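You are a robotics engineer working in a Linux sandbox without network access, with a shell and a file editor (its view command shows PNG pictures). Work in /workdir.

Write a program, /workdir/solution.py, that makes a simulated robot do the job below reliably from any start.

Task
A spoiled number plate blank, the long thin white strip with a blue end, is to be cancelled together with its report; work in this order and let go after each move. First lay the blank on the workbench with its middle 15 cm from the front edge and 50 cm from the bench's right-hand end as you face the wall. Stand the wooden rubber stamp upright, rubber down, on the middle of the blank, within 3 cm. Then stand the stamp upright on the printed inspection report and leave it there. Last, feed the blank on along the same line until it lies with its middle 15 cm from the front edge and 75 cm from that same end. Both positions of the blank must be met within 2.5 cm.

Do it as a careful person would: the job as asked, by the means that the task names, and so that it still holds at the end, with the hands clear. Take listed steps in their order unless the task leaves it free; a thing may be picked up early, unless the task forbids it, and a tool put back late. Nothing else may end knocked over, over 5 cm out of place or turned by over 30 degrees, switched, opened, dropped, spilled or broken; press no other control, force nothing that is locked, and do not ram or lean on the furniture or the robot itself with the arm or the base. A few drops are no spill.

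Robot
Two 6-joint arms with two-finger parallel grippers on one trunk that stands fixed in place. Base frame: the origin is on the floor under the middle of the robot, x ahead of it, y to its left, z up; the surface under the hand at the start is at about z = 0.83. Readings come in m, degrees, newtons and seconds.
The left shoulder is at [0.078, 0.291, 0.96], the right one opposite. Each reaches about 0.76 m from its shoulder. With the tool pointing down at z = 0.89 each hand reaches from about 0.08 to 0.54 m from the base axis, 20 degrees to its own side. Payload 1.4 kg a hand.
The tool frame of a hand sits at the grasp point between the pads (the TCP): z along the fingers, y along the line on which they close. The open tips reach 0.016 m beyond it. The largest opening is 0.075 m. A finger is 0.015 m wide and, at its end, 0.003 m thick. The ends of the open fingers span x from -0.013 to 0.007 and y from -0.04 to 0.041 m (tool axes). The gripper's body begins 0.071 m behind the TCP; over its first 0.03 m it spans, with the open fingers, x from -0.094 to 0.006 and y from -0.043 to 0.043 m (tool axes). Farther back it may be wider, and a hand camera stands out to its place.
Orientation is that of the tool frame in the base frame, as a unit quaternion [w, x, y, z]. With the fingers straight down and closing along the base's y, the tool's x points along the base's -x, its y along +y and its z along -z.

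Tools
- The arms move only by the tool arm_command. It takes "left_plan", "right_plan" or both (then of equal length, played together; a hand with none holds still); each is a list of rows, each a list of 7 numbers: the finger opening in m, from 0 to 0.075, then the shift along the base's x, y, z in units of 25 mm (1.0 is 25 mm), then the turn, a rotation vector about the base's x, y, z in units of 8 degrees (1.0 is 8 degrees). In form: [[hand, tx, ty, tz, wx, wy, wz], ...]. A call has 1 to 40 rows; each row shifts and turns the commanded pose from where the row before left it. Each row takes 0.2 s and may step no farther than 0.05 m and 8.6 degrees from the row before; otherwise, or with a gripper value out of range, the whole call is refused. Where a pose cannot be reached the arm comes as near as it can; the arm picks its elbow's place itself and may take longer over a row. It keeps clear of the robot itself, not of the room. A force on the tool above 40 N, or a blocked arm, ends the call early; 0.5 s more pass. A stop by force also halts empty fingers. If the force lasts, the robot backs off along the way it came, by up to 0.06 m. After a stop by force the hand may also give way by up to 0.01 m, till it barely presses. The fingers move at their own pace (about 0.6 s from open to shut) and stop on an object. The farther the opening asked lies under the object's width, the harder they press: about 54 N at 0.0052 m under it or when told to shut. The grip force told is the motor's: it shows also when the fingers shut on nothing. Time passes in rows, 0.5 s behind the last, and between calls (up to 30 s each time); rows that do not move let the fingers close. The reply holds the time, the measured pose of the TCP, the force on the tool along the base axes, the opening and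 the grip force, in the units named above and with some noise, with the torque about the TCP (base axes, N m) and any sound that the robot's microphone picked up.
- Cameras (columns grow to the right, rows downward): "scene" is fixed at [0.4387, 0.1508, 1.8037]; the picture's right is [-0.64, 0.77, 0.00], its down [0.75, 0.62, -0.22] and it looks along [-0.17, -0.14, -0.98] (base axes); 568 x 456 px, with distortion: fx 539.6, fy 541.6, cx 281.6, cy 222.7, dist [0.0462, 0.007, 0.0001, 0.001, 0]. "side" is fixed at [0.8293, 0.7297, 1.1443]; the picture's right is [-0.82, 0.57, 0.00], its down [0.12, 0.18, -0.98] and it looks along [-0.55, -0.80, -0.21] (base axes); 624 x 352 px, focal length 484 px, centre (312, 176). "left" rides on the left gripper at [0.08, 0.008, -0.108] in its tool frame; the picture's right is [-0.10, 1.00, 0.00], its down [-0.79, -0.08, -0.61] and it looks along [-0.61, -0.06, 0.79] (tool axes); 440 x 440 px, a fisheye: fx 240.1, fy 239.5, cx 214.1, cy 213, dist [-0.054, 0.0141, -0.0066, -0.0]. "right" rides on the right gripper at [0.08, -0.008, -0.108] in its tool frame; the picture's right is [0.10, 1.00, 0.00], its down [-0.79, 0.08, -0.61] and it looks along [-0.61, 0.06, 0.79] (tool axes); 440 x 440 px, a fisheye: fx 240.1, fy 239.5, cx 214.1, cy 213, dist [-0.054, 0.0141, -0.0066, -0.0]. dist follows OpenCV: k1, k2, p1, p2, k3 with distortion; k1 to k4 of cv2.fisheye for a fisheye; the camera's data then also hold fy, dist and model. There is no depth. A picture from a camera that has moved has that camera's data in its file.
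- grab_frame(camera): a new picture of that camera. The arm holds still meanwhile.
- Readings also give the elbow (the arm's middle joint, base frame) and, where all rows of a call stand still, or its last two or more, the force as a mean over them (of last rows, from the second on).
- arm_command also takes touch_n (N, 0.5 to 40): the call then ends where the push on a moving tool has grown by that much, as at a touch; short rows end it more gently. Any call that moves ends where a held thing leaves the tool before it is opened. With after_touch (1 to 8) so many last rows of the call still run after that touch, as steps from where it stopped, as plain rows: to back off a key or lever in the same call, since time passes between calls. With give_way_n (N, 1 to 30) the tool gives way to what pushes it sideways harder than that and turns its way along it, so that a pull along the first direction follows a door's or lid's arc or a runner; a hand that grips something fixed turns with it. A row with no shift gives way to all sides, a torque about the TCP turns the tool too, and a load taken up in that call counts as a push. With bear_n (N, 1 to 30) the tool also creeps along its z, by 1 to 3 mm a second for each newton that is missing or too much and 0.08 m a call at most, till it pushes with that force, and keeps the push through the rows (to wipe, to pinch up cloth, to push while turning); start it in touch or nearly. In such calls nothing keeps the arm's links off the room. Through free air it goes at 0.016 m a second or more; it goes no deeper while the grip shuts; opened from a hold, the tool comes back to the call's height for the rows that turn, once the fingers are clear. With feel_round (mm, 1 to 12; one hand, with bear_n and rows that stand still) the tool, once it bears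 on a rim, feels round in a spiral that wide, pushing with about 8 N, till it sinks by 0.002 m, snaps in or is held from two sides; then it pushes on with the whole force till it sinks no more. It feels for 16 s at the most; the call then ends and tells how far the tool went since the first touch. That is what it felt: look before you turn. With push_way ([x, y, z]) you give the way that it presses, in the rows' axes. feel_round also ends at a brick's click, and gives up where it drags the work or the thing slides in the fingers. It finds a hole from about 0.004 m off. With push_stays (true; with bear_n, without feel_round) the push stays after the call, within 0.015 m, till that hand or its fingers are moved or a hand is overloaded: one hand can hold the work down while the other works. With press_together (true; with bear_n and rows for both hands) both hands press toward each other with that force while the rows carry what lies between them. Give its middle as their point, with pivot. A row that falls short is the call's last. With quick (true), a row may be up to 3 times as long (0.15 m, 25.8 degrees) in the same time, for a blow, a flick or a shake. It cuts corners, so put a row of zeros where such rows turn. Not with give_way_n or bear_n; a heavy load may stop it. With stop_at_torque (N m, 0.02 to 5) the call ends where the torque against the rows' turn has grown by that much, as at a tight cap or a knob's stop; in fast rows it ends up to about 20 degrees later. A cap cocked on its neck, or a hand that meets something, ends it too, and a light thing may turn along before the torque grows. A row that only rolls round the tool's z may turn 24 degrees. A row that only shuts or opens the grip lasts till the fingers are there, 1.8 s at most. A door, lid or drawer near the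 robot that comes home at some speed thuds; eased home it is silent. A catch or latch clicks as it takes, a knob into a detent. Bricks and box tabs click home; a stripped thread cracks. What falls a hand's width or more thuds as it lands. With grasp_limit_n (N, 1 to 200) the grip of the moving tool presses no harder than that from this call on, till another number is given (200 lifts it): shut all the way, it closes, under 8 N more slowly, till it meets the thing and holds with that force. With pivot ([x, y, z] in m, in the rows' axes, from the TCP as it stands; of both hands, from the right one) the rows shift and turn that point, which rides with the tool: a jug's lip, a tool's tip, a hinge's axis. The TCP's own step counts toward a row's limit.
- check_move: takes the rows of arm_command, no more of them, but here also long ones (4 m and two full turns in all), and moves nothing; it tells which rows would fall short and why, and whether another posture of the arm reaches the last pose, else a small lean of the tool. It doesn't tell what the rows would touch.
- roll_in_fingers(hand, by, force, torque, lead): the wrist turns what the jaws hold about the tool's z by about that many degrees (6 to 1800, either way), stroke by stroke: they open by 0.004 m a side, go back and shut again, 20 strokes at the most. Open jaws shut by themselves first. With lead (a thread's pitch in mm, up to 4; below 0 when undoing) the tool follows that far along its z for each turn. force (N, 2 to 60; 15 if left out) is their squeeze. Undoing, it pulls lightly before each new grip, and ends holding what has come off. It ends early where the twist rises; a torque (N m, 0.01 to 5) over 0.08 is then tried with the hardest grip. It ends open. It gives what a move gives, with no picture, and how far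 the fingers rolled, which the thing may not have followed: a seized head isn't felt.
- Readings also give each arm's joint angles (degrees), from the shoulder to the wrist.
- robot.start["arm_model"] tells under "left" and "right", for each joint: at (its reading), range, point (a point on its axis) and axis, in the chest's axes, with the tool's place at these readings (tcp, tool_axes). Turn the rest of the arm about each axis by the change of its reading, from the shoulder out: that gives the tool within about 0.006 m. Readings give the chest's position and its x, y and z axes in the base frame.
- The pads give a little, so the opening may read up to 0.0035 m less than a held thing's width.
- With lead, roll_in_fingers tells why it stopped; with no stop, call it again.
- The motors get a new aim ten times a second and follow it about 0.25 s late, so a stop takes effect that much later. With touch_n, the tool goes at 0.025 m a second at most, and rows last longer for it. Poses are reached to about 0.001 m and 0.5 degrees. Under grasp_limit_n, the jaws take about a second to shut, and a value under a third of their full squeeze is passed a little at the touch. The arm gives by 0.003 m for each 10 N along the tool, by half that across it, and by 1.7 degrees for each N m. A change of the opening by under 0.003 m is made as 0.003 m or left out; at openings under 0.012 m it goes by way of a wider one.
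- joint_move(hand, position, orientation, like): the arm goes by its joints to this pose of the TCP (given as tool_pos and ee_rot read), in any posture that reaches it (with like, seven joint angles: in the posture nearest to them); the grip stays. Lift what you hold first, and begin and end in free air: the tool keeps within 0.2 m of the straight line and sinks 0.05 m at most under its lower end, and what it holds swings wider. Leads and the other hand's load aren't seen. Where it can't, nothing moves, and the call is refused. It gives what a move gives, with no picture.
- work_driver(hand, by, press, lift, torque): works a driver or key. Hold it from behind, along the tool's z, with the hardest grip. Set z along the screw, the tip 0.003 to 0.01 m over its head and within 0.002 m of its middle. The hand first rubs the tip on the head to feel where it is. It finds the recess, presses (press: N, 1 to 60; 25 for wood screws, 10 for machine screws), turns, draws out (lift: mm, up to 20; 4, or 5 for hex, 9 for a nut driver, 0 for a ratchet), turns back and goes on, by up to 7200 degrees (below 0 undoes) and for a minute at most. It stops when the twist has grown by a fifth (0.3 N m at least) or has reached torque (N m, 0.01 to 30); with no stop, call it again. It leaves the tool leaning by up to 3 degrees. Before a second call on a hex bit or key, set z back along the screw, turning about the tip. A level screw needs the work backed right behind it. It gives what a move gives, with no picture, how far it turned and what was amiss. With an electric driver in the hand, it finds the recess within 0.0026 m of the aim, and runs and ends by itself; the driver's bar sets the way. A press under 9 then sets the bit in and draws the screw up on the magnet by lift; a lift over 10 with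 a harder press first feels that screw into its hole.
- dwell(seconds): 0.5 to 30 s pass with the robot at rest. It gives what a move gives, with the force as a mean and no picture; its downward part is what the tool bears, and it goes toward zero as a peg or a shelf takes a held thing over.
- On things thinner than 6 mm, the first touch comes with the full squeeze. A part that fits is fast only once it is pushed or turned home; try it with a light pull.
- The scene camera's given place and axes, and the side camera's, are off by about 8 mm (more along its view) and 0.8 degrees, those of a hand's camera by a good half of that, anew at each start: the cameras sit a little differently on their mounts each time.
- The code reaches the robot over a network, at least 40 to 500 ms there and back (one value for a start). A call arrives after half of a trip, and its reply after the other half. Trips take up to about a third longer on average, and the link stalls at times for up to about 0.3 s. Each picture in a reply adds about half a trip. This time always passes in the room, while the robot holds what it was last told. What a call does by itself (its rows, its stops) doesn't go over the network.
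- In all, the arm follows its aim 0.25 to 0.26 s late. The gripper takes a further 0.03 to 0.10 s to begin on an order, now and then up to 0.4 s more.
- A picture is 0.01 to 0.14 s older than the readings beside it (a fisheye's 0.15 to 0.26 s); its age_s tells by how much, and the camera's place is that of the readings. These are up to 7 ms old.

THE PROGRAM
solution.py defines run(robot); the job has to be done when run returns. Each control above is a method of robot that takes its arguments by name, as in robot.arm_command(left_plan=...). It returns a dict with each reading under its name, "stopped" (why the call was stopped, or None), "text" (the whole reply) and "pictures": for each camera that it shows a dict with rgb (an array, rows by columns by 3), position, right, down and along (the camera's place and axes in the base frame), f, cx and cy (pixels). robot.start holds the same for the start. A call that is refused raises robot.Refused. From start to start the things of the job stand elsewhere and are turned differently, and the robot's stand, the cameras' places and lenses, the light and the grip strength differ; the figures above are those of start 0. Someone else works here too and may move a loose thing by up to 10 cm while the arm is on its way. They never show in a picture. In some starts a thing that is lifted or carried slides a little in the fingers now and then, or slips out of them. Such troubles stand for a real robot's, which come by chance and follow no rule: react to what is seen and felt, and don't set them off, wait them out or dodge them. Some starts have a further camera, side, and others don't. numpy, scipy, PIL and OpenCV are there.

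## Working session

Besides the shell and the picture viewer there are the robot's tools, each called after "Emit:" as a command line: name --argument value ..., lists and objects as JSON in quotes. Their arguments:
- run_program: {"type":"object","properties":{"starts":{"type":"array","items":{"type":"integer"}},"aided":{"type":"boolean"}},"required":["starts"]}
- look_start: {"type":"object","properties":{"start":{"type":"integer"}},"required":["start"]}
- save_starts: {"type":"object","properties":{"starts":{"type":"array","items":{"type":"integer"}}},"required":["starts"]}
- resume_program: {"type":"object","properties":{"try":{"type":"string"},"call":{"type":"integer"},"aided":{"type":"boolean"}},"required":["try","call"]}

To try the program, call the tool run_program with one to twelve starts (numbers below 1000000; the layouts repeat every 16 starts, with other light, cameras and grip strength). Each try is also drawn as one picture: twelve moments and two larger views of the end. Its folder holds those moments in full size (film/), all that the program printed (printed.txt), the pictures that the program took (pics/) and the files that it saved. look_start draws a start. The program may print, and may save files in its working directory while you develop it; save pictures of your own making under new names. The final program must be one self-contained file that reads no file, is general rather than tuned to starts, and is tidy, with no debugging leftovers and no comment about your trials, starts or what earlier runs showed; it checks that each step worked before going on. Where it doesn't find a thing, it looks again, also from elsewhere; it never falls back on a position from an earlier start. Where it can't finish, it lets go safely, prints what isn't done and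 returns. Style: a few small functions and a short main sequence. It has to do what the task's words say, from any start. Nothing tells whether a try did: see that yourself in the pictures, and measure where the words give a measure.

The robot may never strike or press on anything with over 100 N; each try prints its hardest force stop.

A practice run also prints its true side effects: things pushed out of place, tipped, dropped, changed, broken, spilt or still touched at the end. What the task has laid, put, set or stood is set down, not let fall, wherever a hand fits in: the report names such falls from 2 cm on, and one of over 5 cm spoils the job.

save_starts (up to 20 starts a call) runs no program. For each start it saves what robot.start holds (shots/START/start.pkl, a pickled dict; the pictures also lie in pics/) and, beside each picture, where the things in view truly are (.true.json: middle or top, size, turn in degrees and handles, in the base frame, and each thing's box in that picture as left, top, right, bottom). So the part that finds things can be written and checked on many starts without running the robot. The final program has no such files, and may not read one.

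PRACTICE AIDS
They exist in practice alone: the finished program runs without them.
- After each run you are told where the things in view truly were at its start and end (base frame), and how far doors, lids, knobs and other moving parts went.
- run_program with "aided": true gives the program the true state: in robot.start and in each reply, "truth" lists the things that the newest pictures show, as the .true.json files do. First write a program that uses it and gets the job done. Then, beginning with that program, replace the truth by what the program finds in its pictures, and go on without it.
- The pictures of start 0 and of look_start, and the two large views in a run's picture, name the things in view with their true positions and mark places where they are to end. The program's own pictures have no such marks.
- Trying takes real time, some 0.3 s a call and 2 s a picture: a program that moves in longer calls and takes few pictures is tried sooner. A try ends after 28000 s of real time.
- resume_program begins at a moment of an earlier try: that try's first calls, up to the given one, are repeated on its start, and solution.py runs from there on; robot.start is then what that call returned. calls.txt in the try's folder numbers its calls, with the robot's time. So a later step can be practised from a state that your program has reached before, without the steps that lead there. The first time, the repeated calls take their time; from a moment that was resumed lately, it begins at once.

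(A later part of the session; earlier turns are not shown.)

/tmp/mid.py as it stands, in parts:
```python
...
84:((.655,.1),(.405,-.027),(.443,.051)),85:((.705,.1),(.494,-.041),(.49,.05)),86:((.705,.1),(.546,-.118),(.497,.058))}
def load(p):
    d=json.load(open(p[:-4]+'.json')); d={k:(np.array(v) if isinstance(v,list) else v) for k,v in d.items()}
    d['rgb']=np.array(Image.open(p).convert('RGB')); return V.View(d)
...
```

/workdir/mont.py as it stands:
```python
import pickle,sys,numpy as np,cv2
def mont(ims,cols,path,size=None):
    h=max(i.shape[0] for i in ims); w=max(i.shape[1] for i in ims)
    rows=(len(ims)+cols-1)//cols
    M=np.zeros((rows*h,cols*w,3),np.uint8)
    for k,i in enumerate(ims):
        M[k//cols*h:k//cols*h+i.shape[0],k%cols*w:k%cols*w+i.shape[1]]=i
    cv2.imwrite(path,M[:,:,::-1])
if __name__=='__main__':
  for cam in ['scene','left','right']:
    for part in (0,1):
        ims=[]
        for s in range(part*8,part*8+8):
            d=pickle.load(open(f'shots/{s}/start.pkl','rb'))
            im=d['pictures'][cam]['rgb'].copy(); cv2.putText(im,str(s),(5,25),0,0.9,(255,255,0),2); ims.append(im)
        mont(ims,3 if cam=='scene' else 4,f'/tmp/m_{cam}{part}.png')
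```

Emit:
run_program --starts '[1007,2310,4569,8124,13579,24682,51237,77792,123459,350021,612344,987654]' --aided false

```text
start 1007: the program ran to its end; ended at 228 s after 140 calls; force stops 0; side effects: none; picture: runs/019_start1007/film.png
truly, at the start (base frame, m): plate blank middle [0.472, -0.108, 0.831], turned -90.0 degrees; workbench top top [0.705, 0.1, 0.83], turned -90.0 degrees; rubber stamp middle [0.638, 0.297, 0.869], turned -90.0 degrees; report sheet middle [0.73, -0.12, 0.83], its own corners [[0.622, -0.267, 0.83], [0.832, -0.27, 0.831], [0.838, 0.026, 0.831], [0.628, 0.03, 0.83]], 100% lying open; workbench drawer lock middle [0.382, 0.172, 0.69], turned to 90.0 degrees (shut 0.0, open 90.0); pen middle [0.645, 0.15, 0.834], turned -85.0 degrees; workbench right drawer middle [0.56, -0.125, 0.654], slid to 0.0 (shut 0.0, open 0.44)
truly, at the end (base frame, m): plate blank middle [0.494, 0.05, 0.831], turned -90.0 degrees; workbench top top [0.705, 0.1, 0.83], turned -90.0 degrees; rubber stamp middle [0.692, -0.126, 0.869], turned -134.0 degrees; report sheet middle [0.73, -0.12, 0.83], its own corners [[0.623, -0.267, 0.83], [0.832, -0.27, 0.831], [0.838, 0.027, 0.831], [0.628, 0.03, 0.83]], 100% lying open; knee pad middle [0.17, 0.775, 0.855]
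truly, parts that move: workbench drawer lock turns from 0 (shut) to 90 (open) degrees: 90 at the start, 90 to 90 on the way, 90 at the end; workbench right drawer slides from 0 (shut) to 440 (open) mm: 0 at the start, 0 to 0 on the way, 0 at the end; computer power key slides from 0 (shut) to 4 (open) mm: -0 at the start, -0 to -0 on the way, -0 at the end; sanitiser pump slides from 0 (shut) to 13 (open) mm: -0 at the start, -0 to -0 on the way, -0 at the end; workbench left drawer slides from 0 (shut) to 440 (open) mm: 0 at the start, 0 to 0 on the way, 0 at the end; remote power key slides from 0 (shut) to 4 (open) mm: -0 at the start, -0 to -0 on the way, -0 at the end
Done.

start 2310: the program ran to its end; ended at 141 s after 109 calls; force stops 0; side effects: none; picture: runs/019_start2310/film.png
truly, at the start (base frame, m): plate blank middle [0.546, -0.118, 0.831], turned -90.0 degrees; workbench top top [0.705, 0.1, 0.83], turned -90.0 degrees; rubber stamp middle [0.603, 0.258, 0.869], turned -90.0 degrees; report sheet middle [0.73, -0.12, 0.83], its own corners [[0.622, -0.267, 0.83], [0.832, -0.27, 0.831], [0.838, 0.026, 0.831], [0.628, 0.03, 0.83]], 100% lying open; workbench drawer lock middle [0.382, 0.172, 0.69], turned to 90.0 degrees (shut 0.0, open 90.0); pen middle [0.645, 0.15, 0.834], turned -85.0 degrees; computer power key middle [0.692, -0.445, 0.989], slid to -0.0 (shut 0.0, open 0.004)
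truly, at the end (base frame, m): plate blank middle [0.495, 0.051, 0.831], turned -91.0 degrees; workbench top top [0.705, 0.1, 0.83], turned -90.0 degrees; rubber stamp middle [0.709, -0.126, 0.869], turned -130.0 degrees; report sheet middle [0.73, -0.12, 0.83], its own corners [[0.622, -0.267, 0.83], [0.832, -0.27, 0.831], [0.838, 0.026, 0.831], [0.628, 0.03, 0.83]], 100% lying open; computer power key middle [0.692, -0.445, 0.989], slid to -0.0 (shut 0.0, open 0.004)
truly, parts that move: workbench drawer lock turns from 0 (shut) to 90 (open) degrees: 90 at the start, 90 to 90 on the way, 90 at the end; computer power key slides from 0 (shut) to 4 (open) mm: -0 at the start, -0 to -0 on the way, -0 at the end; workbench right drawer slides from 0 (shut) to 440 (open) mm: 0 at the start, 0 to 0 on the way, 0 at the end; sanitiser pump slides from 0 (shut) to 13 (open) mm: -0 at the start, -0 to -0 on the way, -0 at the end; workbench left drawer slides from 0 (shut) to 440 (open) mm: 0 at the start, 0 to 0 on the way, 0 at the end; remote power key slides from 0 (shut) to 4 (open) mm: -0 at the start, -0 to -0 on the way, -0 at the end
Done.

start 4569: the program ran to its end; ended at 171 s after 128 calls; force stops 0; side effects: none; picture: runs/019_start4569/film.png
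truly, at the start (base frame, m): plate blank middle [0.402, 0.103, 0.831], turned -90.0 degrees; workbench top top [0.655, 0.15, 0.83], turned -90.0 degrees; rubber stamp middle [0.619, 0.409, 0.869], turned -90.0 degrees; report sheet middle [0.68, -0.07, 0.83], its own corners [[0.572, -0.217, 0.83], [0.782, -0.22, 0.831], [0.788, 0.076, 0.831], [0.578, 0.08, 0.83]], 100% lying open; workbench drawer lock middle [0.332, 0.222, 0.69], turned to 90.0 degrees (shut 0.0, open 90.0); pen middle [0.595, 0.2, 0.834], turned -85.0 degrees; workbench right drawer middle [0.51, -0.075, 0.654], slid to 0.0 (shut 0.0, open 0.44); diagnostic adapter middle [0.69, 0.22, 0.855], turned -82.0 degrees
truly, at the end (base frame, m): plate blank middle [0.444, 0.095, 0.831], turned -90.0 degrees; workbench top top [0.655, 0.15, 0.83], turned -90.0 degrees; rubber stamp middle [0.676, -0.069, 0.869], turned -153.0 degrees; report sheet middle [0.68, -0.07, 0.83], its own corners [[0.572, -0.217, 0.83], [0.782, -0.221, 0.831], [0.788, 0.076, 0.831], [0.578, 0.08, 0.83]], 100% lying open; computer power key middle [0.642, -0.395, 0.989], slid to -0.0 (shut 0.0, open 0.004); socket middle [0.62, -0.52, 0.849], turned -90.0 degrees; socket middle [0.62, -0.58, 0.849], turned -70.0 degrees; knee pad middle [0.12, 0.825, 0.855]; tread gauge middle [0.614, 0.66, 0.836], turned -60.0 degrees
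truly, parts that move: workbench drawer lock turns from 0 (shut) to 90 (open) degrees: 90 at the start, 90 to 90 on the way, 90 at the end; workbench right drawer slides from 0 (shut) to 440 (open) mm: 0 at the start, 0 to 0 on the way, 0 at the end; computer power key slides from 0 (shut) to 4 (open) mm: -0 at the start, -0 to -0 on the way, -0 at the end; workbench left drawer slides from 0 (shut) to 440 (open) mm: 0 at the start, 0 to 0 on the way, 0 at the end; sanitiser pump slides from 0 (shut) to 13 (open) mm: -0 at the start, -0 to -0 on the way, -0 at the end; remote power key slides from 0 (shut) to 4 (open) mm: -0 at the start, -0 to -0 on the way, -0 at the end
Done.

start 8124: the program ran to its end; ended at 179 s after 132 calls; force stops 0; side effects: none; picture: runs/019_start8124/film.png
truly, at the start (base frame, m): plate blank middle [0.435, -0.041, 0.831], turned -90.0 degrees; workbench top top [0.655, 0.15, 0.83], turned -90.0 degrees; rubber stamp middle [0.505, 0.251, 0.869], turned -90.0 degrees; report sheet middle [0.68, -0.07, 0.83], its own corners [[0.572, -0.217, 0.83], [0.782, -0.22, 0.831], [0.788, 0.076, 0.831], [0.578, 0.08, 0.83]], 100% lying open; workbench drawer lock middle [0.332, 0.222, 0.69], turned to 90.0 degrees (shut 0.0, open 90.0); pen middle [0.595, 0.2, 0.834], turned -85.0 degrees; workbench right drawer middle [0.51, -0.075, 0.654], slid to 0.0 (shut 0.0, open 0.44); car key middle [0.646, -0.283, 0.837], turned -10.0 degrees; diagnostic adapter middle [0.69, 0.22, 0.855], turned -82.0 degrees; computer power key middle [0.642, -0.395, 0.989], slid to -0.0 (shut 0.0, open 0.004)
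truly, at the end (base frame, m): plate blank middle [0.443, 0.103, 0.831], turned -90.0 degrees; workbench top top [0.655, 0.15, 0.83], turned -90.0 degrees; rubber stamp middle [0.679, -0.072, 0.869], turned -133.0 degrees; report sheet middle [0.68, -0.07, 0.83], its own corners [[0.572, -0.217, 0.83], [0.782, -0.22, 0.831], [0.788, 0.077, 0.831], [0.578, 0.08, 0.83]], 100% lying open; computer power key middle [0.642, -0.395, 0.989], slid to -0.0 (shut 0.0, open 0.004); socket middle [0.62, -0.52, 0.849], turned -90.0 degrees; socket middle [0.62, -0.58, 0.849], turned -70.0 degrees; knee pad middle [0.12, 0.825, 0.855]
truly, parts that move: workbench drawer lock turns from 0 (shut) to 90 (open) degrees: 90 at the start, 90 to 90 on the way, 90 at the end; workbench right drawer slides from 0 (shut) to 440 (open) mm: 0 at the start, 0 to 0 on the way, 0 at the end; computer power key slides from 0 (shut) to 4 (open) mm: -0 at the start, -0 to -0 on the way, -0 at the end; sanitiser pump slides from 0 (shut) to 13 (open) mm: -0 at the start, -0 to -0 on the way, -0 at the end; remote power key slides from 0 (shut) to 4 (open) mm: -0 at the start, -0 to -0 on the way, -0 at the end
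Done.

start 13579: the program ran to its end; ended at 256 s after 153 calls; force stops 0; side effects: none; picture: runs/019_start13579/film.png
truly, at the start (base frame, m): plate blank middle [0.369, -0.077, 0.831], turned -90.0 degrees; workbench top top [0.655, 0.1, 0.83], turned -90.0 degrees; rubber stamp middle [0.638, 0.259, 0.869], turned -90.0 degrees; report sheet middle [0.68, -0.12, 0.83], its own corners [[0.572, -0.267, 0.83], [0.782, -0.27, 0.831], [0.788, 0.026, 0.831], [0.578, 0.03, 0.83]], 100% lying open; workbench drawer lock middle [0.332, 0.172, 0.69], turned to 90.0 degrees (shut 0.0, open 90.0); pen middle [0.595, 0.15, 0.834], turned -85.0 degrees; diagnostic adapter middle [0.69, 0.17, 0.855], turned -82.0 degrees; workbench right drawer middle [0.51, -0.125, 0.654], slid to 0.0 (shut 0.0, open 0.44); car key middle [0.646, -0.333, 0.837], turned -10.0 degrees; computer power key middle [0.642, -0.445, 0.989], slid to -0.0 (shut 0.0, open 0.004)
truly, at the end (base frame, m): plate blank middle [0.443, 0.055, 0.831], turned -90.0 degrees; workbench top top [0.655, 0.1, 0.83], turned -90.0 degrees; rubber stamp middle [0.678, -0.118, 0.869], turned -137.0 degrees; report sheet middle [0.68, -0.12, 0.83], its own corners [[0.572, -0.267, 0.83], [0.782, -0.27, 0.831], [0.788, 0.026, 0.831], [0.578, 0.03, 0.83]], 100% lying open; socket middle [0.62, -0.57, 0.849], turned -90.0 degrees; tread gauge middle [0.614, 0.61, 0.836], turned -60.0 degrees; socket middle [0.62, -0.63, 0.849], turned -70.0 degrees; car key middle [0.646, -0.333, 0.837], turned -10.0 degrees
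truly, parts that move: workbench drawer lock turns from 0 (shut) to 90 (open) degrees: 90 at the start, 90 to 90 on the way, 90 at the end; workbench right drawer slides from 0 (shut) to 440 (open) mm: 0 at the start, 0 to 0 on the way, 0 at the end; computer power key slides from 0 (shut) to 4 (open) mm: -0 at the start, -0 to -0 on the way, -0 at the end; workbench left drawer slides from 0 (shut) to 440 (open) mm: 0 at the start, 0 to 0 on the way, 0 at the end; workbench right door turns from 0 (shut) to 105 (open) degrees: 0 at the start, 0 to 0 on the way, 0 at the end; sanitiser pump slides from 0 (shut) to 13 (open) mm: -0 at the start, -0 to -0 on the way, -0 at the end; remote power key slides from 0 (shut) to 4 (open) mm: -0 at the start, -0 to -0 on the way, -0 at the end
Done.

start 24682: the program ran to its end; ended at 235 s after 194 calls; force stops 0; side effects: none; picture: runs/019_start24682/film.png
truly, at the start (base frame, m): plate blank middle [0.345, -0.084, 0.831], turned -90.0 degrees; workbench top top [0.655, 0.15, 0.83], turned -90.0 degrees; rubber stamp middle [0.527, 0.192, 0.869], turned -90.0 degrees; report sheet middle [0.68, -0.07, 0.83], its own corners [[0.572, -0.217, 0.83], [0.782, -0.22, 0.831], [0.788, 0.077, 0.831], [0.578, 0.08, 0.83]], 100% lying open; workbench drawer lock middle [0.332, 0.222, 0.69], turned to 90.0 degrees (shut 0.0, open 90.0); pen middle [0.595, 0.2, 0.834], turned -85.0 degrees; workbench right drawer middle [0.51, -0.075, 0.654], slid to 0.0 (shut 0.0, open 0.44); car key middle [0.646, -0.283, 0.837], turned -10.0 degrees; diagnostic adapter middle [0.69, 0.22, 0.855], turned -82.0 degrees; computer power key middle [0.642, -0.395, 0.989], slid to -0.0 (shut 0.0, open 0.004)
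truly, at the end (base frame, m): plate blank middle [0.445, 0.102, 0.831], turned -89.0 degrees; workbench top top [0.655, 0.15, 0.83], turned -90.0 degrees; rubber stamp middle [0.682, -0.07, 0.869], turned -122.0 degrees; report sheet middle [0.68, -0.07, 0.83], its own corners [[0.573, -0.217, 0.83], [0.783, -0.22, 0.831], [0.788, 0.077, 0.831], [0.578, 0.08, 0.83]], 100% lying open; computer power key middle [0.642, -0.395, 0.989], slid to -0.0 (shut 0.0, open 0.004); socket middle [0.62, -0.52, 0.849], turned -90.0 degrees; socket middle [0.62, -0.58, 0.849], turned -70.0 degrees; tread gauge middle [0.614, 0.66, 0.836], turned -60.0 degrees; socket middle [0.68, -0.52, 0.849], turned -50.0 degrees
truly, parts that move: workbench drawer lock turns from 0 (shut) to 90 (open) degrees: 90 at the start, 90 to 90 on the way, 90 at the end; workbench right drawer slides from 0 (shut) to 440 (open) mm: 0 at the start, 0 to 0 on the way, 0 at the end; computer power key slides from 0 (shut) to 4 (open) mm: -0 at the start, -0 to -0 on the way, -0 at the end; workbench left drawer slides from 0 (shut) to 440 (open) mm: 0 at the start, 0 to 0 on the way, 0 at the end; sanitiser pump slides from 0 (shut) to 13 (open) mm: -0 at the start, -0 to -0 on the way, -0 at the end; remote power key slides from 0 (shut) to 4 (open) mm: -0 at the start, -0 to -0 on the way, -0 at the end
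Done.

start 51237: the program ran to its end; ended at 160 s after 127 calls; force stops 0; side effects: none; picture: runs/019_start51237/film.png
truly, at the start (base frame, m): plate blank middle [0.494, -0.041, 0.831], turned -90.0 degrees; workbench top top [0.705, 0.1, 0.83], turned -90.0 degrees; rubber stamp middle [0.507, 0.326, 0.869], turned -90.0 degrees; report sheet middle [0.73, -0.12, 0.83], its own corners [[0.622, -0.267, 0.83], [0.832, -0.27, 0.831], [0.838, 0.026, 0.831], [0.628, 0.03, 0.83]], 100% lying open; workbench drawer lock middle [0.382, 0.172, 0.69], turned to 90.0 degrees (shut 0.0, open 90.0); pen middle [0.645, 0.15, 0.834], turned -85.0 degrees; workbench right drawer middle [0.56, -0.125, 0.654], slid to 0.0 (shut 0.0, open 0.44)
truly, at the end (base frame, m): plate blank middle [0.495, 0.046, 0.831], turned -90.0 degrees; workbench top top [0.705, 0.1, 0.83], turned -90.0 degrees; rubber stamp middle [0.696, -0.134, 0.869], turned -141.0 degrees; report sheet middle [0.73, -0.12, 0.83], its own corners [[0.622, -0.267, 0.83], [0.832, -0.27, 0.831], [0.838, 0.026, 0.831], [0.628, 0.03, 0.83]], 100% lying open; computer power key middle [0.692, -0.445, 0.989], slid to -0.0 (shut 0.0, open 0.004); socket middle [0.67, -0.57, 0.849], turned -90.0 degrees
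truly, parts that move: workbench drawer lock turns from 0 (shut) to 90 (open) degrees: 90 at the start, 90 to 90 on the way, 90 at the end; workbench right drawer slides from 0 (shut) to 440 (open) mm: 0 at the start, 0 to 0 on the way, 0 at the end; computer power key slides from 0 (shut) to 4 (open) mm: -0 at the start, -0 to -0 on the way, -0 at the end; sanitiser pump slides from 0 (shut) to 13 (open) mm: -0 at the start, -0 to -0 on the way, -0 at the end; remote power key slides from 0 (shut) to 4 (open) mm: -0 at the start, -0 to -0 on the way, -0 at the end; workbench right door turns from 0 (shut) to 105 (open) degrees: 0 at the start, 0 to 0 on the way, 0 at the end
Done.

start 77792: the program ran to its end; ended at 163 s after 106 calls; force stops 0; side effects: none; picture: runs/019_start77792/film.png
truly, at the start (base frame, m): plate blank middle [0.378, -0.01, 0.831], turned -90.0 degrees; workbench top top [0.655, 0.1, 0.83], turned -90.0 degrees; rubber stamp middle [0.384, 0.311, 0.869], turned -90.0 degrees; report sheet middle [0.68, -0.12, 0.83], its own corners [[0.572, -0.267, 0.83], [0.782, -0.27, 0.831], [0.788, 0.027, 0.831], [0.578, 0.03, 0.83]], 100% lying open; workbench drawer lock middle [0.332, 0.172, 0.69], turned to 90.0 degrees (shut 0.0, open 90.0); pen middle [0.595, 0.15, 0.834], turned -85.0 degrees; diagnostic adapter middle [0.69, 0.17, 0.855], turned -82.0 degrees; workbench right drawer middle [0.51, -0.125, 0.654], slid to 0.0 (shut 0.0, open 0.44)
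truly, at the end (base frame, m): plate blank middle [0.441, 0.059, 0.831], turned -90.0 degrees; workbench top top [0.655, 0.1, 0.83], turned -90.0 degrees; rubber stamp middle [0.677, -0.114, 0.869], turned -139.0 degrees; report sheet middle [0.68, -0.12, 0.83], its own corners [[0.572, -0.267, 0.83], [0.782, -0.27, 0.831], [0.788, 0.027, 0.831], [0.578, 0.03, 0.83]], 100% lying open; knee pad middle [0.12, 0.775, 0.855]; valve cap middle [-0.05, 0.585, 0.842], turned -90.0 degrees; computer power key middle [0.642, -0.445, 0.989], slid to -0.0 (shut 0.0, open 0.004); socket middle [0.62, -0.57, 0.849], turned -90.0 degrees; socket middle [0.62, -0.63, 0.849], turned -70.0 degrees; tread gauge middle [0.614, 0.61, 0.836], turned -60.0 degrees; spanner middle [0.052, 0.603, 0.644], turned -2.0 degrees
truly, parts that move: workbench drawer lock turns from 0 (shut) to 90 (open) degrees: 90 at the start, 90 to 90 on the way, 90 at the end; workbench right drawer slides from 0 (shut) to 440 (open) mm: 0 at the start, 0 to 0 on the way, 0 at the end; computer power key slides from 0 (shut) to 4 (open) mm: -0 at the start, -0 to -0 on the way, -0 at the end; workbench left drawer slides from 0 (shut) to 440 (open) mm: 0 at the start, 0 to 0 on the way, 0 at the end; workbench right door turns from 0 (shut) to 105 (open) degrees: 0 at the start, 0 to 0 on the way, 0 at the end; remote power key slides from 0 (shut) to 4 (open) mm: -0 at the start, -0 to -0 on the way, -0 at the end; sanitiser pump slides from 0 (shut) to 13 (open) mm: -0 at the start, -0 to -0 on the way, -0 at the end
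Done.

start 123459: the program ran to its end; ended at 147 s after 105 calls; force stops 0; side effects: none; picture: runs/019_start123459/film.png
truly, at the start (base frame, m): plate blank middle [0.472, -0.074, 0.831], turned -90.0 degrees; workbench top top [0.655, 0.15, 0.83], turned -90.0 degrees; rubber stamp middle [0.511, 0.258, 0.869], turned -90.0 degrees; report sheet middle [0.68, -0.07, 0.83], its own corners [[0.572, -0.217, 0.83], [0.782, -0.22, 0.831], [0.788, 0.076, 0.831], [0.578, 0.08, 0.83]], 100% lying open; workbench drawer lock middle [0.332, 0.222, 0.69], turned to 90.0 degrees (shut 0.0, open 90.0); pen middle [0.595, 0.2, 0.834], turned -85.0 degrees; computer power key middle [0.642, -0.395, 0.989], slid to -0.0 (shut 0.0, open 0.004); socket middle [0.62, -0.52, 0.849], turned -90.0 degrees; socket middle [0.62, -0.58, 0.849], turned -70.0 degrees; diagnostic adapter middle [0.69, 0.22, 0.855], turned -82.0 degrees; workbench right drawer middle [0.51, -0.075, 0.654], slid to 0.0 (shut 0.0, open 0.44)
truly, at the end (base frame, m): plate blank middle [0.442, 0.107, 0.831], turned -90.0 degrees; workbench top top [0.655, 0.15, 0.83], turned -90.0 degrees; rubber stamp middle [0.679, -0.072, 0.869], turned -131.0 degrees; report sheet middle [0.68, -0.07, 0.83], its own corners [[0.573, -0.217, 0.83], [0.782, -0.22, 0.831], [0.788, 0.077, 0.831], [0.578, 0.08, 0.83]], 100% lying open; computer power key middle [0.642, -0.395, 0.989], slid to -0.0 (shut 0.0, open 0.004); socket middle [0.62, -0.52, 0.849], turned -90.0 degrees; socket middle [0.62, -0.58, 0.849], turned -70.0 degrees; socket middle [0.68, -0.52, 0.849], turned -50.0 degrees
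truly, parts that move: workbench drawer lock turns from 0 (shut) to 90 (open) degrees: 90 at the start, 90 to 90 on the way, 90 at the end; computer power key slides from 0 (shut) to 4 (open) mm: -0 at the start, -0 to -0 on the way, -0 at the end; workbench right drawer slides from 0 (shut) to 440 (open) mm: 0 at the start, 0 to 0 on the way, 0 at the end; sanitiser pump slides from 0 (shut) to 13 (open) mm: -0 at the start, -0 to -0 on the way, -0 at the end; remote power key slides from 0 (shut) to 4 (open) mm: -0 at the start, -0 to -0 on the way, -0 at the end
Done.

start 350021: the program ran to its end; ended at 195 s after 130 calls; force stops 0; side effects: none; picture: runs/019_start350021/film.png
truly, at the start (base frame, m): plate blank middle [0.494, -0.041, 0.831], turned -90.0 degrees; workbench top top [0.705, 0.1, 0.83], turned -90.0 degrees; rubber stamp middle [0.507, 0.326, 0.869], turned -90.0 degrees; report sheet middle [0.73, -0.12, 0.83], its own corners [[0.622, -0.267, 0.83], [0.832, -0.27, 0.831], [0.838, 0.026, 0.831], [0.628, 0.03, 0.83]], 100% lying open; workbench drawer lock middle [0.382, 0.172, 0.69], turned to 90.0 degrees (shut 0.0, open 90.0); pen middle [0.645, 0.15, 0.834], turned -85.0 degrees
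truly, at the end (base frame, m): plate blank middle [0.491, 0.046, 0.831], turned -90.0 degrees; workbench top top [0.705, 0.1, 0.83], turned -90.0 degrees; rubber stamp middle [0.695, -0.134, 0.869], turned -140.0 degrees; report sheet middle [0.73, -0.12, 0.83], its own corners [[0.622, -0.267, 0.83], [0.832, -0.27, 0.831], [0.838, 0.026, 0.831], [0.628, 0.03, 0.83]], 100% lying open; valve cap middle [0.0, 0.585, 0.842], turned -90.0 degrees; knee pad middle [0.17, 0.775, 0.855]; computer power key middle [0.692, -0.445, 0.989], slid to -0.0 (shut 0.0, open 0.004); spanner middle [0.102, 0.603, 0.644], turned -2.0 degrees; socket middle [0.67, -0.57, 0.849], turned -90.0 degrees
truly, parts that move: workbench drawer lock turns from 0 (shut) to 90 (open) degrees: 90 at the start, 90 to 90 on the way, 90 at the end; computer power key slides from 0 (shut) to 4 (open) mm: -0 at the start, -0 to -0 on the way, -0 at the end; workbench right drawer slides from 0 (shut) to 440 (open) mm: 0 at the start, 0 to 0 on the way, 0 at the end; sanitiser pump slides from 0 (shut) to 13 (open) mm: -0 at the start, -0 to -0 on the way, -0 at the end; workbench left drawer slides from 0 (shut) to 440 (open) mm: 0 at the start, 0 to 0 on the way, 0 at the end; remote power key slides from 0 (shut) to 4 (open) mm: -0 at the start, -0 to -0 on the way, -0 at the end; workbench right door turns from 0 (shut) to 105 (open) degrees: 0 at the start, 0 to 0 on the way, 0 at the end
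Done.

start 612344: the program ran to its end; ended at 192 s after 148 calls; force stops 0; side effects: none; picture: runs/019_start612344/film.png
truly, at the start (base frame, m): plate blank middle [0.445, 0.06, 0.831], turned -90.0 degrees; workbench top top [0.705, 0.1, 0.83], turned -90.0 degrees; rubber stamp middle [0.538, 0.372, 0.869], turned -90.0 degrees; report sheet middle [0.73, -0.12, 0.83], its own corners [[0.622, -0.267, 0.83], [0.832, -0.27, 0.831], [0.838, 0.027, 0.831], [0.628, 0.03, 0.83]], 100% lying open; workbench drawer lock middle [0.382, 0.172, 0.69], turned to 90.0 degrees (shut 0.0, open 90.0); pen middle [0.645, 0.15, 0.834], turned -85.0 degrees
truly, at the end (base frame, m): plate blank middle [0.493, 0.054, 0.831], turned -89.0 degrees; workbench top top [0.705, 0.1, 0.83], turned -90.0 degrees; rubber stamp middle [0.7, -0.117, 0.869], turned -145.0 degrees; report sheet middle [0.73, -0.12, 0.83], its own corners [[0.622, -0.267, 0.83], [0.832, -0.27, 0.831], [0.838, 0.027, 0.831], [0.628, 0.03, 0.83]], 100% lying open; spanner middle [0.102, 0.603, 0.644], turned -2.0 degrees; socket middle [0.67, -0.57, 0.849], turned -90.0 degrees
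truly, parts that move: workbench drawer lock turns from 0 (shut) to 90 (open) degrees: 90 at the start, 90 to 90 on the way, 90 at the end; computer power key slides from 0 (shut) to 4 (open) mm: -0 at the start, -0 to -0 on the way, -0 at the end; workbench right drawer slides from 0 (shut) to 440 (open) mm: 0 at the start, 0 to 0 on the way, 0 at the end; workbench left drawer slides from 0 (shut) to 440 (open) mm: 0 at the start, 0 to 0 on the way, 0 at the end; remote power key slides from 0 (shut) to 4 (open) mm: -0 at the start, -0 to -0 on the way, -0 at the end; workbench right door turns from 0 (shut) to 105 (open) degrees: 0 at the start, 0 to 0 on the way, 0 at the end; sanitiser pump slides from 0 (shut) to 13 (open) mm: -0 at the start, -0 to -0 on the way, -0 at the end
Done.

start 987654: the program ran to its end; ended at 147 s after 109 calls; force stops 0; side effects: none; picture: runs/019_start987654/film.png
truly, at the start (base frame, m): plate blank middle [0.546, -0.118, 0.831], turned -90.0 degrees; workbench top top [0.705, 0.1, 0.83], turned -90.0 degrees; rubber stamp middle [0.603, 0.258, 0.869], turned -90.0 degrees; report sheet middle [0.73, -0.12, 0.83], its own corners [[0.622, -0.267, 0.83], [0.832, -0.27, 0.831], [0.838, 0.026, 0.831], [0.628, 0.03, 0.83]], 100% lying open; workbench drawer lock middle [0.382, 0.172, 0.69], turned to 90.0 degrees (shut 0.0, open 90.0); pen middle [0.645, 0.15, 0.834], turned -85.0 degrees; workbench right drawer middle [0.56, -0.125, 0.654], slid to 0.0 (shut 0.0, open 0.44)
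truly, at the end (base frame, m): plate blank middle [0.49, 0.055, 0.831], turned -91.0 degrees; workbench top top [0.705, 0.1, 0.83], turned -90.0 degrees; rubber stamp middle [0.71, -0.122, 0.869], turned -132.0 degrees; report sheet middle [0.73, -0.12, 0.83], its own corners [[0.622, -0.267, 0.83], [0.832, -0.27, 0.831], [0.838, 0.026, 0.831], [0.628, 0.03, 0.83]], 100% lying open; computer power key middle [0.692, -0.445, 0.989], slid to -0.0 (shut 0.0, open 0.004)
truly, parts that move: workbench drawer lock turns from 0 (shut) to 90 (open) degrees: 90 at the start, 90 to 90 on the way, 90 at the end; workbench right drawer slides from 0 (shut) to 440 (open) mm: 0 at the start, 0 to 0 on the way, 0 at the end; computer power key slides from 0 (shut) to 4 (open) mm: -0 at the start, -0 to -0 on the way, -0 at the end; sanitiser pump slides from 0 (shut) to 13 (open) mm: -0 at the start, -0 to -0 on the way, -0 at the end; remote power key slides from 0 (shut) to 4 (open) mm: -0 at the start, -0 to -0 on the way, -0 at the end
Done.
```

```bash
cd /workdir && python3 - <<'E'
s=open('/tmp/mid.py').read()
a=s.index('T={'); b=s.index('def load')
T='''T={1007:((.705,.1),(.472,-.108),(.494,.05)),2310:((.705,.1),(.546,-.118),(.495,.051)),4569:((.655,.15),(.402,.103),(.444,.095)),
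8124:((.655,.15),(.435,-.041),(.443,.103)),13579:((.655,.1),(.369,-.077),(.443,.055)),24682:((.655,.15),(.345,-.084),(.445,.102)),
51237:((.705,.1),(.494,-.041),(.495,.046)),77792:((.655,.1),(.378,-.01),(.441,.059)),123459:((.655,.15),(.472,-.074),(.442,.107)),
350021:((.705,.1),(.494,-.041),(.491,.046)),612344:((.705,.1),(.445,.06),(.493,.054)),987654:((.705,.1),(.546,-.118),(.49,.055))}
'''
open('/tmp/mid19.py','w').write((s[:a]+T+s[b:]).replace('018_','019_'))
E
python3 /tmp/mid19.py; ls runs/019_start24682/pics | grep png | tr '\n' ' '
```

```text
1007 first place off 11 mm, stamp off middle 5 mm | last place off 4 mm | fit 0 mm ssssssssssBBBBRRRRRRR
2310 first place off 2 mm, stamp off middle 5 mm | last place off 5 mm | fit 0 mm sssssssssBBBBRRRRRR
4569 first place off 5 mm, stamp off middle 3 mm | last place off 6 mm | fit 0 mm ssssssssssBBBBRRRRRR
8124 first place off 15 mm, stamp off middle 12 mm | last place off 4 mm | fit 1 mm ssssssssssBBBBRRRRRR
13579 first place off 6 mm, stamp off middle 7 mm | last place off 6 mm | fit 0 mm ssssssssssBBBBRRRRRRR
24682 first place off 114 mm, stamp off middle 33 mm | last place off 5 mm | fit 0 mm ssssssssssssBBBBBBRRRRRRR
51237 first place off 7 mm, stamp off middle 11 mm | last place off 6 mm | fit 0 mm ssssssssssBBBBRRRRRR
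77792 first place off 8 mm, stamp off middle 7 mm | last place off 9 mm | fit 0 mm sssssssssBBBBRRRRRR
123459 first place off 2 mm, stamp off middle 4 mm | last place off 7 mm | fit 1 mm sssssssssBBBBRRRRRR
350021 first place off 8 mm, stamp off middle 9 mm | last place off 4 mm | fit 0 mm ssssssssssBBBBRRRRRR
612344 first place off 7 mm, stamp off middle 15 mm | last place off 5 mm | fit 0 mm ssssssssssBBBBRRRRRRR
987654 first place off 1 mm, stamp off middle 2 mm | last place off 5 mm | fit 0 mm sssssssssBBBBRRRRRR
000_left.png 000_right.png 000_scene.png 000_side.png 001_left.png 002_right.png 004_scene.png 005_scene.png 006_scene.png 008_right.png 010_scene.png 013_left.png 014_right.png 037_scene.png 038_scene.png 040_right.png 042_scene.png 045_left.png 046_right.png 066_scene.png 067_scene.png 068_scene.png 070_left.png 073_left.png 077_left.png 091_scene.png 092_scene.png 094_left.png 097_left.png 101_left.png 119_scene.png 120_scene.png 122_right.png 124_right.png 128_right.png 149_scene.png 150_scene.png 151_scene.png 152_scene.png 154_right.png 156_right.png 160_right.png 178_scene.png 179_scene.png 180_scene.png 183_left.png 184_right.png 200_scene.png 203_left.png 204_right.png 218_scene.png 219_scene.png 220_scene.png 
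```

View /workdir/runs/019_start24682/film.png

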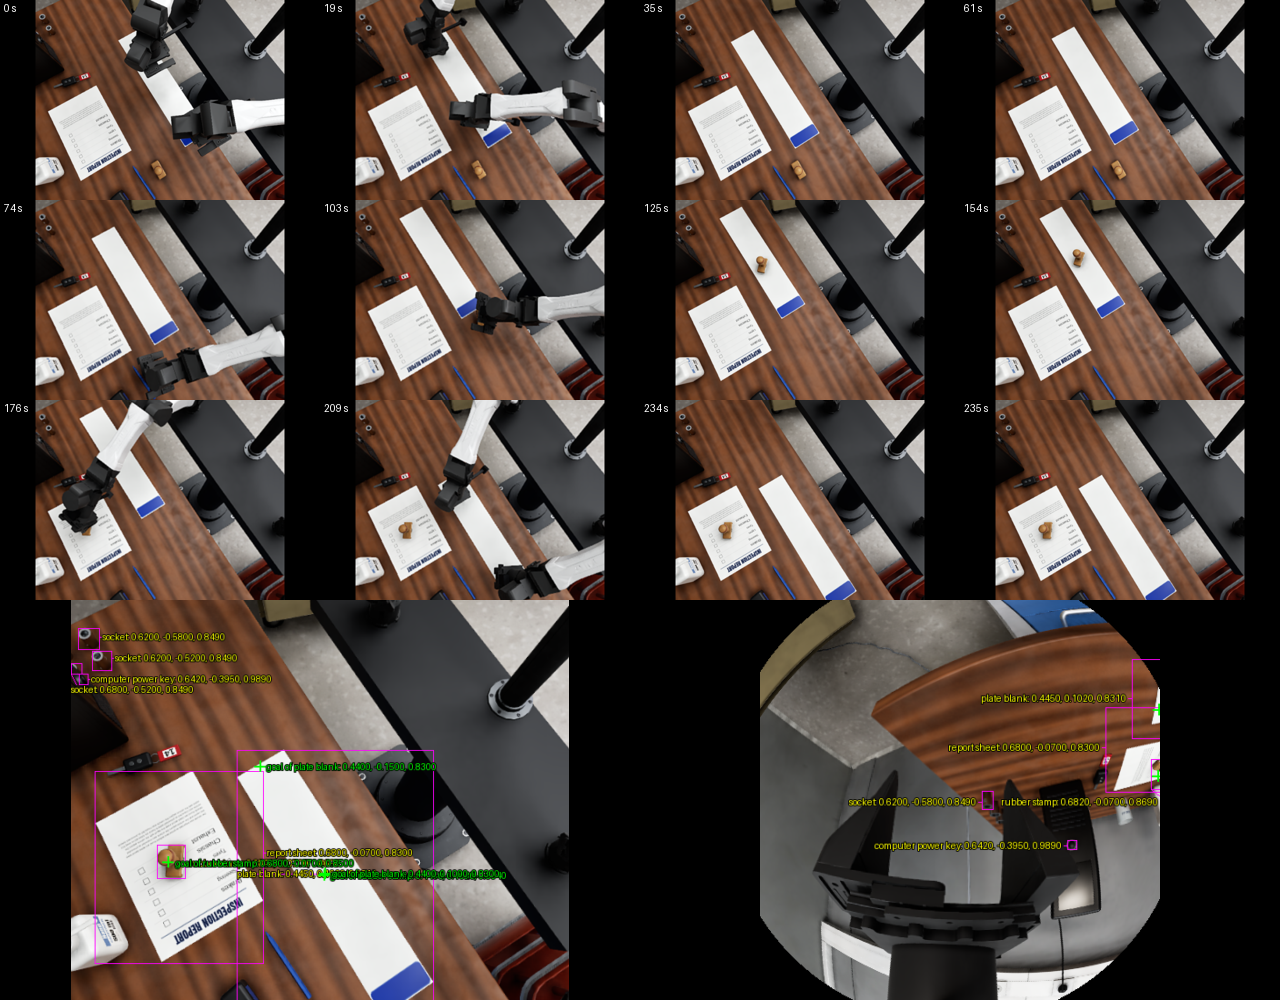

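```bash
cd /workdir && cat show.py | head -20; python3 show.py runs/019_start24682 4 066 068 070 073 077 091 094 097 101 119 149 178; sed -n 55,85p runs/019_start24682/calls.txt | tr '\n' ';'
```

```text
import sys,pickle,glob,cv2,numpy as np
from mont import mont
d=sys.argv[1]; cols=int(sys.argv[2]); ims=[]
for k in sys.argv[3:]:
    f=sorted(glob.glob(f'{d}/p{int(k):02d}_*.pkl'))[0]
    p=pickle.load(open(f,'rb')); p=p[0] if isinstance(p,tuple) else p
    im=p['rgb'].copy(); cv2.putText(im,f.split('/')[-1][:-4],(5,20),0,0.6,(255,255,0),2); ims.append(im)
mont(ims,cols,'/tmp/v.png')
55 56.7 s arm_command;56 57.9 s arm_command;57 61.1 s arm_command;58 61.2 s grab_frame;59 61.5 s grab_frame;60 61.9 s grab_frame;61 65.7 s arm_command;62 65.8 s grab_frame;63 68.1 s arm_command;64 68.2 s grab_frame;65 68.4 s check_move;66 69.8 s arm_command;67 70.6 s arm_command;68 70.7 s grab_frame;69 73.0 s arm_command;70 73.8 s arm_command;71 76.2 s arm_command;72 77.2 s arm_command;73 78.2 s arm_command;74 81.8 s arm_command;75 85.8 s arm_command;76 87.2 s arm_command;77 88.8 s arm_command;78 92.0 s arm_command;79 92.1 s grab_frame;80 92.4 s grab_frame;81 96.3 s arm_command;82 96.4 s grab_frame;83 98.1 s arm_command;84 98.2 s grab_frame;85 98.5 s check_move;Traceback (most recent call last):
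  File "/workdir/show.py", line 5, in <module>
    f=sorted(glob.glob(f'{d}/p{int(k):02d}_*.pkl'))[0]
      ~~~~~~~~~~~~~~~~~~~~~~~~~~~~~~~~~~~~~~~~~~~~~^^^
IndexError: list index out of range
```

View /tmp/v.png

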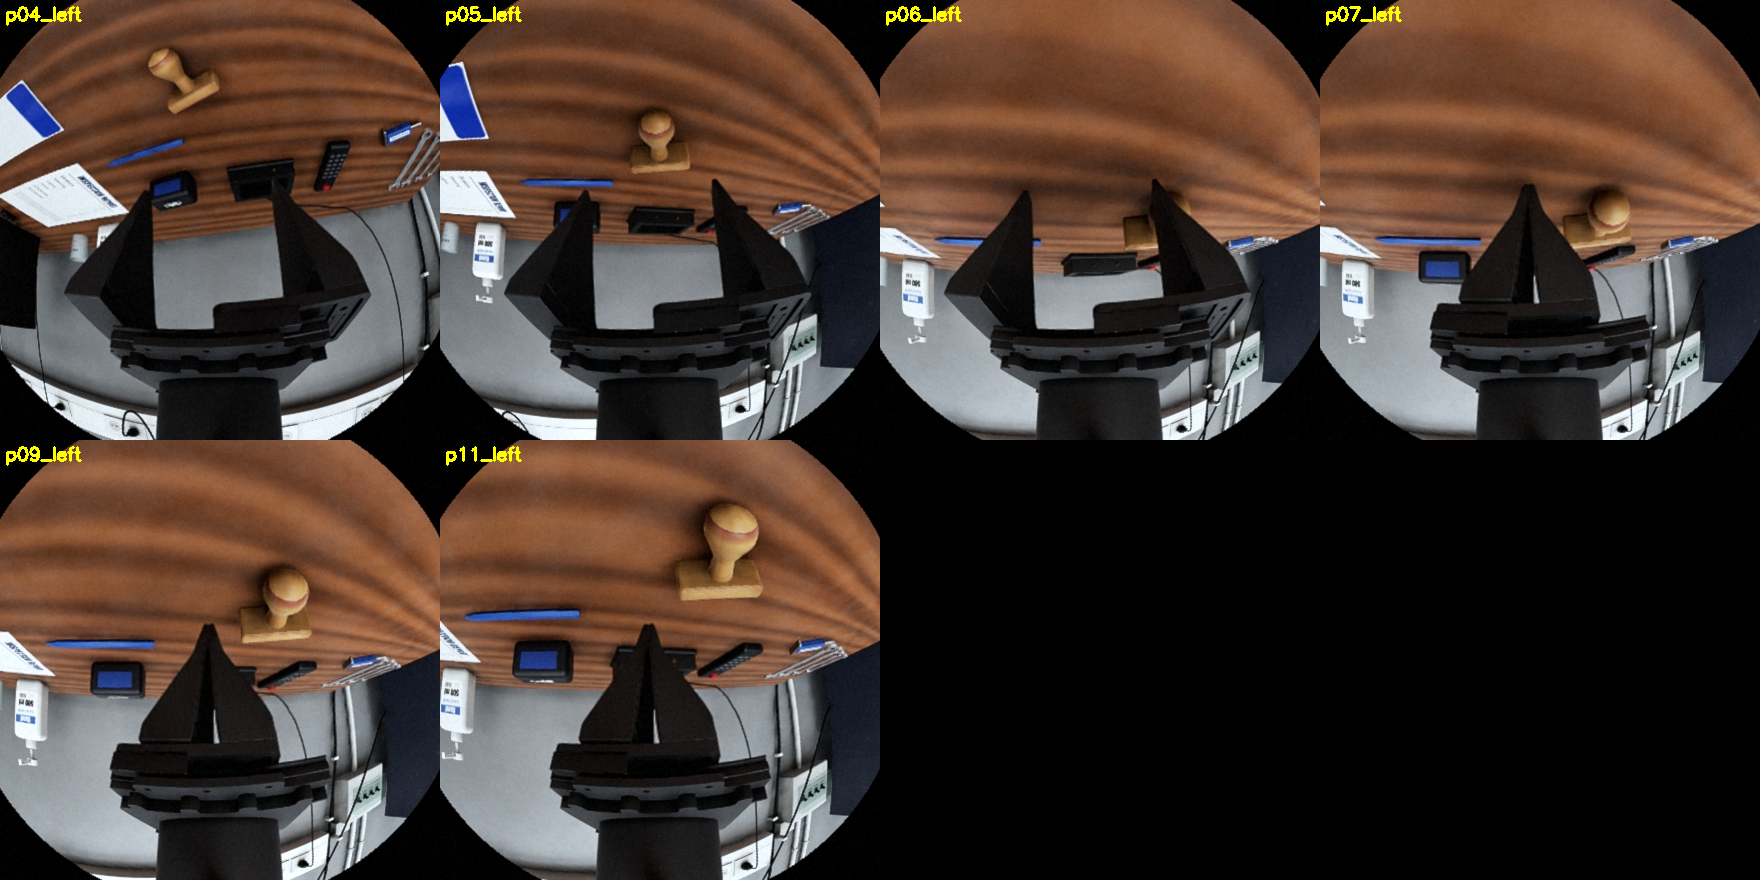

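```bash
cd /workdir && cat > showp.py <<'E'
import sys,glob,cv2,numpy as np
from PIL import Image
d=sys.argv[1]; cols=int(sys.argv[2]); ims=[]
for k in sys.argv[3:]:
    f=sorted(glob.glob(f'{d}/pics/{int(k):03d}_*.png'))[0]
    im=np.array(Image.open(f).convert('RGB')); im=cv2.resize(im,(440,int(440*im.shape[0]/im.shape[1])))
    im=np.vstack([im,np.zeros((440-im.shape[0],440,3),np.uint8)])
    cv2.putText(im,f.split('/')[-1][:-4],(5,20),0,0.6,(255,255,0),2); ims.append(im)
while len(ims)%cols: ims.append(np.zeros_like(ims[0]))
Image.fromarray(np.vstack([np.hstack(ims[i:i+cols]) for i in range(0,len(ims),cols)])).save('/tmp/w.png')
E
python3 showp.py runs/019_start24682 4 68 70 73 77 91 94 97 101 119 128 149 178
```

```text
(no output)
```

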